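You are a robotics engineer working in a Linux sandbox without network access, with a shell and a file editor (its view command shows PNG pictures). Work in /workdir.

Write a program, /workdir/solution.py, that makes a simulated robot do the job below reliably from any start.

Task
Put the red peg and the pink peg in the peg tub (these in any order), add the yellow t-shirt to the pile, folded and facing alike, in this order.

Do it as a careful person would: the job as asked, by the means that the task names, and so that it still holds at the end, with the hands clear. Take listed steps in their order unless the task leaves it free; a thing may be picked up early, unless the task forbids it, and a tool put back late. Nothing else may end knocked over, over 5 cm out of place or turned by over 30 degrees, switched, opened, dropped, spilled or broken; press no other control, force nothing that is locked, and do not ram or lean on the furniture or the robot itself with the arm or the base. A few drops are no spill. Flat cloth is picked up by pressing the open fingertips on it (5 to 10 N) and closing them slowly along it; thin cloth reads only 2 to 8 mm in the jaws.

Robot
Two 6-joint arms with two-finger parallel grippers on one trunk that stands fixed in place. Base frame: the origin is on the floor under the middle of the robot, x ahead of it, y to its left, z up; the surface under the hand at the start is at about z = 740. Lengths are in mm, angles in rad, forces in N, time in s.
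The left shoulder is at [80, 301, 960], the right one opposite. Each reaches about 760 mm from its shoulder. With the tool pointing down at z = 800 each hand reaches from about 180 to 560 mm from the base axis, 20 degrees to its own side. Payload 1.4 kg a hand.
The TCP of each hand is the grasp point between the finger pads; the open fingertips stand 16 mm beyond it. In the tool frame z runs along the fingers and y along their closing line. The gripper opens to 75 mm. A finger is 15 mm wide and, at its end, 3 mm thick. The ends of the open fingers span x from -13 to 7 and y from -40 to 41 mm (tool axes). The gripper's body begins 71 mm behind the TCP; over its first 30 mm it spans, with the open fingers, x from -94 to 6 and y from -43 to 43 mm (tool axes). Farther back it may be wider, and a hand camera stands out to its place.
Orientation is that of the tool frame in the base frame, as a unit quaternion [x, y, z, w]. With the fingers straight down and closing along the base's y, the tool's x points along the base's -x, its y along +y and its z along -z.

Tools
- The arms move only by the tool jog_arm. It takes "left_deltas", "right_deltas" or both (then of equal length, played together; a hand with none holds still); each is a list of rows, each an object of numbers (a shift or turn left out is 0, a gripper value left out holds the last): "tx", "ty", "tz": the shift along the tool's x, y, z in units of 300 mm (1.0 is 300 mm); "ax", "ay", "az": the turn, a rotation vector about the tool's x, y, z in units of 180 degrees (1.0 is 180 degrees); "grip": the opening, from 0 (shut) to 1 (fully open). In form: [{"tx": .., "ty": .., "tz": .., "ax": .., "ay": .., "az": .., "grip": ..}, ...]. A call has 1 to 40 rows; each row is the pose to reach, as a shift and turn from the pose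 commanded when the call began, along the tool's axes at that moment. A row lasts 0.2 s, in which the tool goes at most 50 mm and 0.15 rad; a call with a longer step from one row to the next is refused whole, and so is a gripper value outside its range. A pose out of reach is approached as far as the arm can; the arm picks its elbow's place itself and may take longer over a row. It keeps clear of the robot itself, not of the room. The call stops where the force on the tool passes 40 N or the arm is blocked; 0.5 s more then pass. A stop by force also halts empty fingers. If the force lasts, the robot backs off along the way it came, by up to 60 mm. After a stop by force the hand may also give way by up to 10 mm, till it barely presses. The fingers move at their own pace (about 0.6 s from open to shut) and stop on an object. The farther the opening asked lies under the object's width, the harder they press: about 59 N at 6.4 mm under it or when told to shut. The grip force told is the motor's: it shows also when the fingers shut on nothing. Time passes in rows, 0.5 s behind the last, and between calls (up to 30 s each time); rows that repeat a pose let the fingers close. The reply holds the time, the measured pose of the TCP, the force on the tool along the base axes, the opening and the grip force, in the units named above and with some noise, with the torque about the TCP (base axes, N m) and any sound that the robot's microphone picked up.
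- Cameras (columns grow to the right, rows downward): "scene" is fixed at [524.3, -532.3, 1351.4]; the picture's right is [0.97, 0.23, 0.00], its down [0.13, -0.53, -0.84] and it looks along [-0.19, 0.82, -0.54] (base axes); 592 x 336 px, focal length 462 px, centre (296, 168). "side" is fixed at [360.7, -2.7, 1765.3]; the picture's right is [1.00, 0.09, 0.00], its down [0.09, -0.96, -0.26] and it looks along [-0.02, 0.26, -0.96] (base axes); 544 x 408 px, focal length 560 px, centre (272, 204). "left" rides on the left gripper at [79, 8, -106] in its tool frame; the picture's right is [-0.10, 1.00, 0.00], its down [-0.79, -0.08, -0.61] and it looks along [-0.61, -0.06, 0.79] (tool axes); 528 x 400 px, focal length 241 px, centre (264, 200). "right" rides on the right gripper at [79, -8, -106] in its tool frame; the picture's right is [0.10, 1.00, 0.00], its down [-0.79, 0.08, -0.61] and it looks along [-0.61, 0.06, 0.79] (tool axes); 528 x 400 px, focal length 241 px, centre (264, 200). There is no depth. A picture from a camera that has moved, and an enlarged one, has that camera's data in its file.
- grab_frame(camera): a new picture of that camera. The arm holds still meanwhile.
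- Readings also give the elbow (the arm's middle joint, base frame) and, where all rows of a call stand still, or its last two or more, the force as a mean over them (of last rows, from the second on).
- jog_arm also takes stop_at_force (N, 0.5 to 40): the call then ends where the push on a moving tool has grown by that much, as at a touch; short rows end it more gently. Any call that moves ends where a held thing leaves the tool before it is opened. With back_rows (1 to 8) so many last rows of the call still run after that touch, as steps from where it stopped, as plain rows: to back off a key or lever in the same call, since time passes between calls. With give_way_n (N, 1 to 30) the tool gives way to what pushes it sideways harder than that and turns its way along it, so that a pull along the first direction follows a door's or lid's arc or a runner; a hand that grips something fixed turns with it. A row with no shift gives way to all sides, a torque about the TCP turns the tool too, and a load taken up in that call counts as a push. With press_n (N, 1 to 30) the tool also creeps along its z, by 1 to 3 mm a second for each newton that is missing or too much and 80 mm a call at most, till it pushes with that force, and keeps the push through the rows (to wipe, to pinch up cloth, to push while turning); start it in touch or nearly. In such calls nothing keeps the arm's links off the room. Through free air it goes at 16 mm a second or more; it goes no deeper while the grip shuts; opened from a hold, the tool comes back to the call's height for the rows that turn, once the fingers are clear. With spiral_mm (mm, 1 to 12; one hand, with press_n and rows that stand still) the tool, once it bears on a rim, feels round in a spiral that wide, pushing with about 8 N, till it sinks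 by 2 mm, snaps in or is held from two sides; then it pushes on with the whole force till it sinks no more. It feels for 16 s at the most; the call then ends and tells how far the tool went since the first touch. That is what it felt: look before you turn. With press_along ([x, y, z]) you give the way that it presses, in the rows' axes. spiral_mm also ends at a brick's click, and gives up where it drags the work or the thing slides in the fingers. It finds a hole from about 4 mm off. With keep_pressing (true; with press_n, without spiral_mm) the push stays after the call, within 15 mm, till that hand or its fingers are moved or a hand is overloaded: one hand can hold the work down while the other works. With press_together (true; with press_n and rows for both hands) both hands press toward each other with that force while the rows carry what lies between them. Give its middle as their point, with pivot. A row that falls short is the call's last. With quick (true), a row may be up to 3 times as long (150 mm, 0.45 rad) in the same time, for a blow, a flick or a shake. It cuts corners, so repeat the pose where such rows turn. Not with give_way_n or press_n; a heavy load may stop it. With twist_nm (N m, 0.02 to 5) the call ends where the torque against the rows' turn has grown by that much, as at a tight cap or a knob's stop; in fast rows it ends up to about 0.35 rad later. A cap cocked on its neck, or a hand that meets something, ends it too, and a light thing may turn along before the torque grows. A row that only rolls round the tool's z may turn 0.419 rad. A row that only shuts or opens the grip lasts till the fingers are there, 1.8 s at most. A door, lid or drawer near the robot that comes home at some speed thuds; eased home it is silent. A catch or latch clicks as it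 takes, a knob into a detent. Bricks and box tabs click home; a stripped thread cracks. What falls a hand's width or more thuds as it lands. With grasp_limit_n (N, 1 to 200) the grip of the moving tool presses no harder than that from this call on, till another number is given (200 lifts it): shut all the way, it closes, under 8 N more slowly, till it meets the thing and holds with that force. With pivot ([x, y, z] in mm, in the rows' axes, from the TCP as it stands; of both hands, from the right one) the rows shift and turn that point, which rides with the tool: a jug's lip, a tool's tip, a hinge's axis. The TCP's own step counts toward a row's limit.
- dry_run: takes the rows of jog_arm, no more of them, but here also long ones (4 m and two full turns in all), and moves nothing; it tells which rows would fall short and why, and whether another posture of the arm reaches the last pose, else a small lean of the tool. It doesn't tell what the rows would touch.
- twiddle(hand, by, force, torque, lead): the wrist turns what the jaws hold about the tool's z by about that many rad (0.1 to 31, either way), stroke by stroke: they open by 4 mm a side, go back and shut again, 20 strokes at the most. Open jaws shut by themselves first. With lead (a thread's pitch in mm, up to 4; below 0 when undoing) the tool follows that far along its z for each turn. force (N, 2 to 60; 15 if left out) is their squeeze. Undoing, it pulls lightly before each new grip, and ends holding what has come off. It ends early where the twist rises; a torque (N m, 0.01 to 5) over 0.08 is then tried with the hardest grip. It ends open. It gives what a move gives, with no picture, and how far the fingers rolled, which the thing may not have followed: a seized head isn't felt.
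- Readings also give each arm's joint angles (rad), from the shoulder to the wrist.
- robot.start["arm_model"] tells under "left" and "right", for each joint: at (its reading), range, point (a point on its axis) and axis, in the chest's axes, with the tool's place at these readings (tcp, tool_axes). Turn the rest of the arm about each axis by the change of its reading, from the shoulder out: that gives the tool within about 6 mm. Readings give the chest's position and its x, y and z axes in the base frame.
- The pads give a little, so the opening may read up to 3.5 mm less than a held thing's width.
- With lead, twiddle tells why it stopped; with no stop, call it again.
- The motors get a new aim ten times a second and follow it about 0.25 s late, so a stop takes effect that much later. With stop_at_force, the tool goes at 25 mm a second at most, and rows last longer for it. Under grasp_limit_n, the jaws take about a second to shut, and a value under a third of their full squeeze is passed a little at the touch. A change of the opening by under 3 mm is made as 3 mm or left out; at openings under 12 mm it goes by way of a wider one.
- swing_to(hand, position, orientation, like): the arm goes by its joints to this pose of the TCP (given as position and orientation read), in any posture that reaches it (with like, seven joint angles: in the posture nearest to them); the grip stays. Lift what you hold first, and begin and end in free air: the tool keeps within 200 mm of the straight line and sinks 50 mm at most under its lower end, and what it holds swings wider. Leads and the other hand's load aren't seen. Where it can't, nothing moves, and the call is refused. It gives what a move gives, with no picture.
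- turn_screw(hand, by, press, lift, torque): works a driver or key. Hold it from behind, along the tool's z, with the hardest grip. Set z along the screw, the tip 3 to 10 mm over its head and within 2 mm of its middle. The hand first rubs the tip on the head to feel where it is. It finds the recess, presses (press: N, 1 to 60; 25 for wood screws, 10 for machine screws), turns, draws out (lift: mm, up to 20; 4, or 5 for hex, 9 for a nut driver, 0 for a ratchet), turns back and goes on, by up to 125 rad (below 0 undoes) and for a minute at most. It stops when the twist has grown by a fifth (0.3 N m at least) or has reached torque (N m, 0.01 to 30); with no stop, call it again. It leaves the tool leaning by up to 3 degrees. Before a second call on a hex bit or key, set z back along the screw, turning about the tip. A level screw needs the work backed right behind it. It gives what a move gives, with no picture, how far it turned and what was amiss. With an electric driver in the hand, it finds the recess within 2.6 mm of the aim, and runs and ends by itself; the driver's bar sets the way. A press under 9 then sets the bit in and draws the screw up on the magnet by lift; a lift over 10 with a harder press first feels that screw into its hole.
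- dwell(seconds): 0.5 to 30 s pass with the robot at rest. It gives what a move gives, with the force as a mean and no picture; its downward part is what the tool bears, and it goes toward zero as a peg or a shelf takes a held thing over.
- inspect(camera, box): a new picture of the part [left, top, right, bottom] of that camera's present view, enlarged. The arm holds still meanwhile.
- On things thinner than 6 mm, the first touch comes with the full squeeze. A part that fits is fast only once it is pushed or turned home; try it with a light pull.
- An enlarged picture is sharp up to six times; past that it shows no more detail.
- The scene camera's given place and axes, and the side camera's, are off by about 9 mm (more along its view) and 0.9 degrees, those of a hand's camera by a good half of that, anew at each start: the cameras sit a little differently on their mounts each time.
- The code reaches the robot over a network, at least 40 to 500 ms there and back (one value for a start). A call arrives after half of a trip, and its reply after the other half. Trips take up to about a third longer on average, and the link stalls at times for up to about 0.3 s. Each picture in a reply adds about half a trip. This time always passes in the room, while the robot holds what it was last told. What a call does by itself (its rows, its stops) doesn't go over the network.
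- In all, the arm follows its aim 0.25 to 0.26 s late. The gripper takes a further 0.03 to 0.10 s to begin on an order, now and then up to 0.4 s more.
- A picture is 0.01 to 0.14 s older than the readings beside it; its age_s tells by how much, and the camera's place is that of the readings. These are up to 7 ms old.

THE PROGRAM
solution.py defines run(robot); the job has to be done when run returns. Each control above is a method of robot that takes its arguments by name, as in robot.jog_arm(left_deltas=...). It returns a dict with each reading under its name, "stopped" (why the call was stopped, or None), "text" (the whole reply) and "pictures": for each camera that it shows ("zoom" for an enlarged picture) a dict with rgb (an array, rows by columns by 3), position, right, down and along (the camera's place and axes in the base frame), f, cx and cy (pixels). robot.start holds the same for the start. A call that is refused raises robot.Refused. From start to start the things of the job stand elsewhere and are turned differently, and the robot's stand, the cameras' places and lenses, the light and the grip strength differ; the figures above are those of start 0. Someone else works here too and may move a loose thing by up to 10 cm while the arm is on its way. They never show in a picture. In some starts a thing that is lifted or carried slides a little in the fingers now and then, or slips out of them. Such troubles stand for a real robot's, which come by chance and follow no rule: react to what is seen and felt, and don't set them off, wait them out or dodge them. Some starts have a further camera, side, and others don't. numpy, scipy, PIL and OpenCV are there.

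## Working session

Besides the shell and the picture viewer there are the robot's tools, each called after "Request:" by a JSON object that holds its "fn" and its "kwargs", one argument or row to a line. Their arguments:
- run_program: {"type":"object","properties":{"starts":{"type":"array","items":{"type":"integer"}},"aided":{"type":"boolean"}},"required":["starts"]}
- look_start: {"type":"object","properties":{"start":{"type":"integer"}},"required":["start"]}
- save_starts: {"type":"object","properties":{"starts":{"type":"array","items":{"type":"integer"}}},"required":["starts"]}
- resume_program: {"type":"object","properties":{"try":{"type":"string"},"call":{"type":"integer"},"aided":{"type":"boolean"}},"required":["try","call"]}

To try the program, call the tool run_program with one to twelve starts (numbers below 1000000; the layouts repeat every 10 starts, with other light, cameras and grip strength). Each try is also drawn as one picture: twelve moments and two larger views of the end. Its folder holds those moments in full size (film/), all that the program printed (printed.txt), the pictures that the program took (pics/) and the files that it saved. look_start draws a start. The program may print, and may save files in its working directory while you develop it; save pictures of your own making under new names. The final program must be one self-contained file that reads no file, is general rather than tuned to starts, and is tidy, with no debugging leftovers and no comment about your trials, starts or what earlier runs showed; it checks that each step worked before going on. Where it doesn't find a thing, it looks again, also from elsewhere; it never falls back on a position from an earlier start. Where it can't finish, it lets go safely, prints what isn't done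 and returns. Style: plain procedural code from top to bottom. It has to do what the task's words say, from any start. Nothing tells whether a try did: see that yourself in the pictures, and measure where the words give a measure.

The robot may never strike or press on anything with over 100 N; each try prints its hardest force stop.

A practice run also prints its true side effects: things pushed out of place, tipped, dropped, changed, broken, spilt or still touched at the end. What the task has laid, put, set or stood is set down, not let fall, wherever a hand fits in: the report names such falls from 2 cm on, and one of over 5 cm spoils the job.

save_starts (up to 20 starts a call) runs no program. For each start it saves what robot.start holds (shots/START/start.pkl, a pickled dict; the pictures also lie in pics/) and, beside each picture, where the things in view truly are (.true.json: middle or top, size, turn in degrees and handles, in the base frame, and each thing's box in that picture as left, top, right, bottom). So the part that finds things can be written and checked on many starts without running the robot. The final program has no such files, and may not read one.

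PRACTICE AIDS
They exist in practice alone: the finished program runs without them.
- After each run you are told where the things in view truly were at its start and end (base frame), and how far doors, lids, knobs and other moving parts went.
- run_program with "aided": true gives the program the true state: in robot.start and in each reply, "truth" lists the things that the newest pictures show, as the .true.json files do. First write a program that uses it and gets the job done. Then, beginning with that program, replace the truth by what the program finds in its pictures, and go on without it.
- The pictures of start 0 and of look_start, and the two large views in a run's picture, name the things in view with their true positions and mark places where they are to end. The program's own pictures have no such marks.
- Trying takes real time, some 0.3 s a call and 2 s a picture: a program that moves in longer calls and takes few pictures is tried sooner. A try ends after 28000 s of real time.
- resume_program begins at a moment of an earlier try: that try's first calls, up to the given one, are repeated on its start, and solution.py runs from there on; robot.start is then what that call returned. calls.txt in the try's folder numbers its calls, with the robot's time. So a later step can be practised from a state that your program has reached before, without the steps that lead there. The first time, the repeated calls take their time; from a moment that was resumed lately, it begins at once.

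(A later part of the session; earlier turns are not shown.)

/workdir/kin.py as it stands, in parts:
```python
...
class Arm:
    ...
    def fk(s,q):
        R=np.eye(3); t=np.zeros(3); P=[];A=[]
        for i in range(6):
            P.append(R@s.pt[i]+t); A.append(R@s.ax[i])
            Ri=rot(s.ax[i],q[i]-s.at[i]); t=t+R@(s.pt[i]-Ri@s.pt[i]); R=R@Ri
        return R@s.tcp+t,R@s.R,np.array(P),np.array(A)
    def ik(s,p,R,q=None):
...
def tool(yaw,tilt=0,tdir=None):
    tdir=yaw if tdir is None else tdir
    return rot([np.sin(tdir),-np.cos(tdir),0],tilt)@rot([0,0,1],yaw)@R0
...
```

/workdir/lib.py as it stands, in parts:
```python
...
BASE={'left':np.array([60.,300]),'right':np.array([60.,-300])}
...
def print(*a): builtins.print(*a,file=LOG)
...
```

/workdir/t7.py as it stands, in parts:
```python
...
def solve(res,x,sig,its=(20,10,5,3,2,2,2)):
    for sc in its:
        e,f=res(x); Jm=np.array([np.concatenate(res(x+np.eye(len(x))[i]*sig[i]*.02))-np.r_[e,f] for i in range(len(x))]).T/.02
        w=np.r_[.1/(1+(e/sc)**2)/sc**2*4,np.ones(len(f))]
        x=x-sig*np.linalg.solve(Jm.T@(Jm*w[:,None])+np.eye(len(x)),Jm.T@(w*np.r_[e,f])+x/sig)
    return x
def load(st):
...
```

```bash
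cd /workdir && cat > t8.py <<'E'
import pickle,numpy as np
from kin import Arm,J,tool as tl
from scipy.spatial.transform import Rotation as Rot
np.set_printoptions(precision=2,suppress=True,linewidth=220)
TIP=np.array([3.,0,16]); BASE={'left':np.array([60.,300]),'right':np.array([60.,-300])}
views=[(300,250,1000,-20,15,None),(420,200,1000,-90,17,None),(300,100,980,-20,20,None),(500,300,960,-100,20,None),(420,0,960,30,20,None),
           (560,280,800,15,25,15),(550,100,850,-15,35,None),(280,-100,800,-48,27,-48),(270,130,800,-88,30,-88),(350,200,900,60,10,None),(330,330,900,0,0,0),(400,450,950,-60,10,None),(300,250,1000,-20,15,None)]
for st in (0,3,7):
    start,D=pickle.load(open(f'runs/010_start{st}/cal.pkl','rb'))
    for h,q in (('left',1),('right',-1)):
        arm=Arm(start['arm_model'][h]); E=[r for hh,r,p in D if hh==h]; prev=None; rows=[]
        for (x,y,z,yaw,tilt,td),r in zip(views,E):
            p=np.array([x,y if q>0 else 130-y,z],float); d=p[:2]-BASE[h]
            R=tl(np.radians(q*yaw),np.radians(tilt),np.arctan2(d[1],d[0]) if td is None else np.radians(q*td)); p=p-R@TIP
            qq=np.array(r[h+'_joint angles'])[J]; pp,RR,P,A=arm.fk(qq); Rr=Rot.from_quat(r[h+'_orientation']).as_matrix()
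            e=np.r_[p-r[h+'_position'],Rot.from_matrix(R@Rr.T).as_rotvec()]
            dq=np.linalg.solve(np.r_[np.cross(A,pp-P).T,A.T],e)
            if prev is not None and st==0: print(h,'err',e[:3].round(0),'dq',np.degrees(dq),'moved',np.degrees(qq-prev).round(0),'model',(pp-r[h+'_position']).round(1))
            if prev is not None: rows.append(np.r_[np.degrees(dq),np.sign(qq-prev)])
            prev=qq
        rows=np.array(rows); print(st,h,'fric',np.array([np.polyfit(rows[:,6+i],rows[:,i],1) for i in range(6)]).T)
print(arm.rng, arm.pt, arm.ax, arm.at)
E
python3 t8.py; head -60 runs/010_start4/log.txt | cut -c1-220 | grep -B1 '>'
```

```text
left err [11. -5.  4.] dq [ 0.56  0.94 -1.53 -0.97  0.68 -1.92] moved [ 10.  19. -17.  -4.   3. -57.] model [-0.3  0.7 -0. ]
left err [-2. -5.  2.] dq [ 0.21 -1.3   1.2  -1.6  -0.79  2.16] moved [14. -8. 12. -6. -2. 80.] model [0.2 0.  0.2]
left err [12.  3.  2.] dq [-0.39  0.99 -1.07 -1.45  0.48 -1.94] moved [ -29.   15.   -9.   -6.    2. -106.] model [-0.2  0.3  0.3]
left err [ 1. -6. 14.] dq [ 0.28 -2.29  1.13 -1.72 -0.44  2.42] moved [ 26.  15. -21.   7.  -4. 153.] model [ 0.1 -0.2  0.6]
left err [10.  4. -3.] dq [-0.05  1.48 -1.45 -1.4   0.98 -1.29] moved [-30.  12.  13. -30.   8. -44.] model [-0.1 -0.1 -0.2]
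left err [11. -8. 25.] dq [ 0.2  -2.41 -0.38 -1.4  -0.8  -1.12] moved [ 18.  -3.   2.  -8.  -6. -11.] model [-0.1  0.2  0.2]
left err [ 2.  2. -5.] dq [ 0.04  1.18 -0.96  0.9   1.28  0.74] moved [41. -7. 16. -6.  5.  5.] model [ 0.   0.4 -0.5]
left err [-8.  1.  1.] dq [-0.18 -0.97  0.91  1.32 -1.97 -3.38] moved [-32. -29.  41.  -3. -28. -63.] model [ 0.3  0.  -0. ]
left err [ 3.  5. -0.] dq [-0.56  0.97 -1.26  1.5   0.93  1.76] moved [-20.  -2. -24.  34.  21. 119.] model [0.4 0.1 0.3]
left err [0. 7. 1.] dq [-0.59  0.72 -1.    0.94  0.72 -2.55] moved [-15.   9. -11.  12.   2. -71.] model [-0.1 -0.2 -0.1]
left err [6. 4. 1.] dq [-0.42  1.18 -1.61  0.39 -0.51 -2.61] moved [-11.   2. -13.   2.   3. -71.] model [-0.1 -0.4 -0.3]
left err [-10.   1.  -2.] dq [ 0.17 -1.08  1.29  0.99  0.54  3.06] moved [ 29. -22.   9.   6.  -2.  64.] model [-0.4 -0.3  0.2]
0 left fric [[ 0.3   0.55  0.5   0.54  0.67  2.07]
 [-0.06 -0.05 -0.39 -0.12 -0.02 -0.04]]
right err [ 2.  1. -2.] dq [ 0.52  1.28 -1.35  1.16  1.08 -1.7 ] moved [  4.  23. -28.   0.   1. -64.] model [-0.4  0.4  0.2]
right err [-4.  7.  8.] dq [ 0.41 -2.    1.39 -1.93 -1.05  2.38] moved [12. -3. 10. -7. -1. 78.] model [ 0.1 -0.2  0.3]
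right err [ 7. -4. -7.] dq [-0.38  0.98  0.57 -1.45  1.08 -2.67] moved [ -26.    2.    1.   -6.    2. -103.] model [0.3 0.  0.4]
right err [-43. 134.  -2.] dq [   8.25   72.48 -142.85   71.83   -3.82   67.61] moved [ 12.  34. -59.  28.  -0.  81.] model [ 0.3 -0.2  0.4]
right err [ 13.  -9. -10.] dq [-0.91  2.09 -1.25 -1.81  1.48  0.1 ] moved [-16.  -8.  51. -45.  11.  25.] model [0.2 0.3 0.6]
right err [13.  5. -5.] dq [-0.44  2.41 -2.65 -1.4  -1.08 -2.28] moved [ 13.   2.  -9.  -6. -12. -11.] model [-0.1 -0.1 -0. ]
right err [ 14. -11. -14.] dq [-0.84  1.32  0.3   0.1   2.64 -1.1 ] moved [ 37.  10. -13.   9.   7.  -0.] model [-0.   0.2  0.3]
right err [16.  2.  4.] dq [-2.02 -0.53  0.48 -2.51 -1.43 -5.09] moved [-18. -42.  77. -29. -23. -49.] model [-0.  -0.4 -0.1]
right err [15. -7.  6.] dq [-1.42 -0.23 -1.27  0.02  1.9   0.93] moved [-20.  -5. -18.  37.  13. 119.] model [ 0.2  0.  -0.2]
right err [ 12. -11.  -1.] dq [-1.31  1.1  -1.38 -0.43  1.9  -3.24] moved [-13.   0.  -3.  12.   1. -69.] model [-0.2 -0.1 -0.1]
right err [15. -6. 16.] dq [-0.89 -1.54 -1.73 -1.    0.29 -3.24] moved [-14.  -2.  -6.   1.   3. -74.] model [ 0.  -0.3 -0. ]
right err [ 2.  2. 10.] dq [-0.11 -1.82 -0.33 -0.7   0.17  2.04] moved [30. -8. -4.  6. -2. 65.] model [-0.1  0.   0.1]
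0 right fric [[ 1.23  6.97  9.6   5.98  1.46  8.68]
 [ 0.07  6.3  -9.3   4.16  0.02  5.93]]
3 left fric [[ 0.29  0.65  0.66  0.68  0.87  2.4 ]
 [-0.01  0.04 -0.49  0.06  0.05  0.01]]
3 right fric [[  0.98   9.19  12.71   7.83   0.95   7.43]
 [  0.18   8.96 -13.55   5.11   0.09   4.15]]
7 left fric [[ 0.38  0.7   0.48  0.53  0.88  2.15]
 [-0.04  0.07 -0.61  0.14 -0.04 -0.06]]
7 right fric [[ 1.17  5.38  6.54  3.66  0.5   8.1 ]
 [ 0.1   5.48 -7.76  0.53  0.29  4.21]]
[[-2.58  3.02]
 [-1.54  2.06]
 [ 0.03  3.05]
 [-1.54  1.54]
 [ 0.03  3.11]
 [-2.06  2.06]] [[  60.  -300.   919.1]
 [  72.7 -284.5  960. ]
 [ 153.6 -185.8 1191.1]
 [ 313.4    9.3 1192.8]
 [ 339.4   40.9 1119.5]
 [ 314.3   11.2 1083.5]] [[ 0.    0.    1.  ]
 [-0.77  0.63  0.  ]
 [-0.77  0.63  0.  ]
 [-0.77  0.63  0.  ]
 [-0.63 -0.77 -0.02]
 [ 0.    0.02 -1.  ]] [0.88 0.5  1.3  1.32 1.56 0.86]
v4 t=74.3 real=77  | l [202 518 951] F[-3 -5 -3] w75.1 | r [459 -13 960] F[-3 -3 -1] w0.0
    > right hand out of reach, approached as far as the arm can: row 12 (row 12: joint 4 at its end (1 is at the shoulder); short by 15.0 mm and 0.122 rad)
```

```bash
cd /workdir && cat >> t8.py <<'E'
print('----')
for st in (0,3,4,7):
    start,D=pickle.load(open(f'runs/010_start{st}/cal.pkl','rb'))
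    h='left';q=1
    arm=Arm(start['arm_model'][h]); E=[r for hh,r,p in D if hh==h]; DQ=[];T=[];G=[]
    for (x,y,z,yaw,tilt,td),r in zip(views,E):
        p=np.array([x,y,z],float); d=p[:2]-BASE[h]
        R=tl(np.radians(q*yaw),np.radians(tilt),np.arctan2(d[1],d[0]) if td is None else np.radians(q*td)); p=p-R@TIP
        qq=np.array(r[h+'_joint angles'])[J]; pp,RR,P,A=arm.fk(qq); Rr=Rot.from_quat(r[h+'_orientation']).as_matrix()
        e=np.r_[p-r[h+'_position'],Rot.from_matrix(R@Rr.T).as_rotvec()]; Jm=np.r_[np.cross(A,pp-P).T,A.T]
        DQ.append(np.linalg.solve(Jm,e)); T.append(Jm.T@np.r_[r[h+'_force'],1000*np.array(r[h+'_torque'])]/1000); G.append(Jm[2,1])
    DQ=np.array(DQ);T=np.array(T)
    print(st,'K',np.array([np.polyfit(DQ[:,i],T[:,i],1)[0] for i in range(6)]),'corr',np.array([np.corrcoef(DQ[:,i],T[:,i])[0,1] for i in range(6)]),'|dq|',np.degrees(np.median(np.abs(DQ),0)))
    o=np.argsort(G); print('  j2',np.array(G)[o].round(0),np.degrees(DQ[o,1]),'\n  j3',np.degrees(DQ[o,2]))
E
python3 t8.py | sed -n '/----/,$p'
```

```text
----
0 K [ -44.66   19.45 -126.44   12.31   -6.9    -2.78] corr [-0.63  0.49 -0.96  0.14 -0.59 -0.37] |dq| [0.21 1.08 1.2  1.32 0.79 1.94]
  j2 [-490. -466. -438. -432. -399. -338. -335. -288. -280. -254. -252. -234. -214.] [-2.41  1.48 -2.29  1.18  0.99  1.18  0.94 -1.3   0.97  0.72 -0.97 -1.08  0.87] 
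  j3 [-0.38 -1.45  1.13 -0.96 -1.07 -1.61 -1.53  1.2  -1.26 -1.    0.91  1.29 -1.6 ]
3 K [ -43.14   27.04 -122.2     5.09   -7.76   -3.24] corr [-0.57  0.74 -0.93  0.06 -0.6  -0.44] |dq| [0.34 1.29 1.37 1.4  1.   2.48]
  j2 [-493. -464. -436. -432. -395. -341. -333. -287. -282. -255. -254. -235. -212.] [-2.16  1.19 -1.76  1.7   1.37  1.14  1.29 -1.48  1.05  0.91 -1.7  -1.04  0.93] 
  j3 [-0.11 -1.37  0.66 -1.22 -1.51 -1.58 -1.95  0.85 -1.42 -1.1   1.25  1.61 -1.68]
4 K [ -30.56   21.22 -122.57    7.16   -2.58   -3.23] corr [-0.59  0.61 -0.97  0.1  -0.22 -0.46] |dq| [0.49 1.22 1.42 1.26 0.81 2.29]
  j2 [-491. -468. -440. -434. -397. -341. -336. -287. -279. -253. -251. -234. -212.] [-2.5   1.49 -1.79  1.43  1.76  1.19  1.22 -1.02  1.21  1.01 -0.99 -1.09  1.38] 
  j3 [-0.36 -1.07  1.43 -0.89 -1.85 -1.42 -1.58  0.81 -1.52 -1.51  0.48  1.03 -1.75]
7 K [ -23.9    24.91 -155.73   -6.39   -4.31   -2.41] corr [-0.69  0.67 -0.92 -0.08 -0.45 -0.33] |dq| [0.41 1.33 1.1  1.16 0.96 2.32]
  j2 [-489. -467. -436. -433. -399. -339. -334. -287. -281. -254. -252. -233. -214.] [-1.9   1.46 -1.92  1.31  1.03  1.39  1.32 -1.52  1.1   1.33 -1.7  -1.    0.88] 
  j3 [-0.89 -1.49  0.17 -0.8  -1.29 -1.68 -1.53  1.1  -1.02 -1.2   0.58  0.74 -1.15]
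```

```bash
cd /workdir && cat > t9.py <<'E'
import json,pickle,numpy as np
from kin import *
for i in range(10):
    T={}
    for c in ('side','scene','left','right'):
        for t in json.load(open(f'shots/{i}/pics/000_{c}.true.json'))['things']: T[t['name']]=t
    tub=T['peg tub']; d=np.array(tub['centre'][:2])-[60,300]; rad=np.degrees(np.arctan2(d[1],d[0])); rel=(tub['yaw']-rad+90)%180-90
    s=pickle.load(open(f'shots/{i}/start.pkl','rb')); a=Arm(s['arm_model']['left']); need=[]
    for dy in (0,45,60,90,-60,-90):
        for tilt in range(0,70,2):
            R=tool(np.radians(rad+dy),np.radians(tilt),np.radians(rad)); q,e=a.ik(np.r_[tub['centre'][:2],755]-R@[3,0,16],R,np.array([0,-.5,1.3,1.2,1.57,-np.radians(dy)*0]))
            if e<1: break
        need.append(tilt)
    p=T['folded blue t-shirt']
    print(i,'tub',tub['centre'][:2],'dist %.0f rad %.0f rel %.0f'%(np.linalg.norm(d),rad,rel),need,'pile',p['centre'][:2],p['yaw']+90,[(T[n]['centre'][:2],T[n]['yaw']) for n in('red peg','pink peg')],s['chest position'])
E
python3 t9.py; grep -h "dry" runs/00[2-8]*/printed.txt runs/00[2-8]*/log.txt 2>/dev/null | grep -i "body" | cut -c1-260 | head -8
```

```text
0 tub [622.0, 402.0] dist 571 rad 10 rel -85 [20, 16, 14, 10, 14, 10] pile [376.0, 452.0] 2.0 [([286.0, 262.0], -32.0), ([454.0, 266.0], -16.0)] [-0.1, 0.0, 960.0]
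1 tub [612.0, 552.0] dist 607 rad 25 rel 51 [28, 24, 22, 18, 22, 18] pile [378.0, 548.0] -11.0 [([249.0, 363.0], 19.0), ([387.0, 326.0], 36.0)] [-0.1, -0.0, 959.9]
2 tub [717.0, 515.0] dist 691 rad 18 rel 73 [48, 46, 44, 38, 44, 38] pile [401.0, 462.0] 4.0 [([305.0, 283.0], 0.0), ([313.0, 244.0], -3.0)] [-0.0, 0.1, 960.0]
3 tub [645.0, 447.0] dist 603 rad 14 rel -74 [26, 24, 22, 16, 22, 16] pile [384.0, 492.0] 8.0 [([311.0, 307.0], 2.0), ([416.0, 334.0], -7.0)] [-0.0, -0.1, 960.0]
4 tub [663.0, 443.0] dist 620 rad 13 rel -51 [30, 28, 26, 20, 26, 20] pile [403.0, 480.0] 9.0 [([295.0, 330.0], 8.0), ([411.0, 286.0], -7.0)] [-0.0, -0.0, 960.1]
5 tub [664.0, 557.0] dist 656 rad 23 rel 67 [38, 36, 34, 30, 34, 30] pile [373.0, 487.0] 1.0 [([303.0, 308.0], 7.0), ([409.0, 339.0], 17.0)] [0.1, -0.1, 960.1]
6 tub [609.0, 493.0] dist 582 rad 19 rel -3 [22, 18, 16, 12, 16, 12] pile [351.0, 541.0] 0.0 [([276.0, 341.0], -11.0), ([374.0, 341.0], 0.0)] [0.1, 0.2, 960.1]
7 tub [620.0, 589.0] dist 630 rad 27 rel 44 [32, 30, 28, 22, 28, 22] pile [386.0, 492.0] 9.0 [([326.0, 288.0], -3.0), ([446.0, 307.0], 21.0)] [-0.0, 0.1, 960.1]
8 tub [704.0, 443.0] dist 660 rad 13 rel -19 [40, 36, 34, 30, 34, 30] pile [397.0, 542.0] 14.0 [([283.0, 376.0], -16.0), ([418.0, 365.0], 5.0)] [0.1, 0.0, 960.0]
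9 tub [656.0, 547.0] dist 645 rad 23 rel 89 [36, 34, 32, 26, 32, 26] pile [391.0, 433.0] 8.0 [([277.0, 243.0], -9.0), ([338.0, 290.0], 0.0)] [-0.1, -0.0, 960.1]
dry fold 10 left hand would fall short: row 8, 9, 10 (row 8: the arm would meet the robot's body; short by 10.0 mm and 0.017 rad; no clear posture reaches the last pose from here; it does with the tool turned by [-0.07, 0.244, -0.07] rad about the base axes)
```

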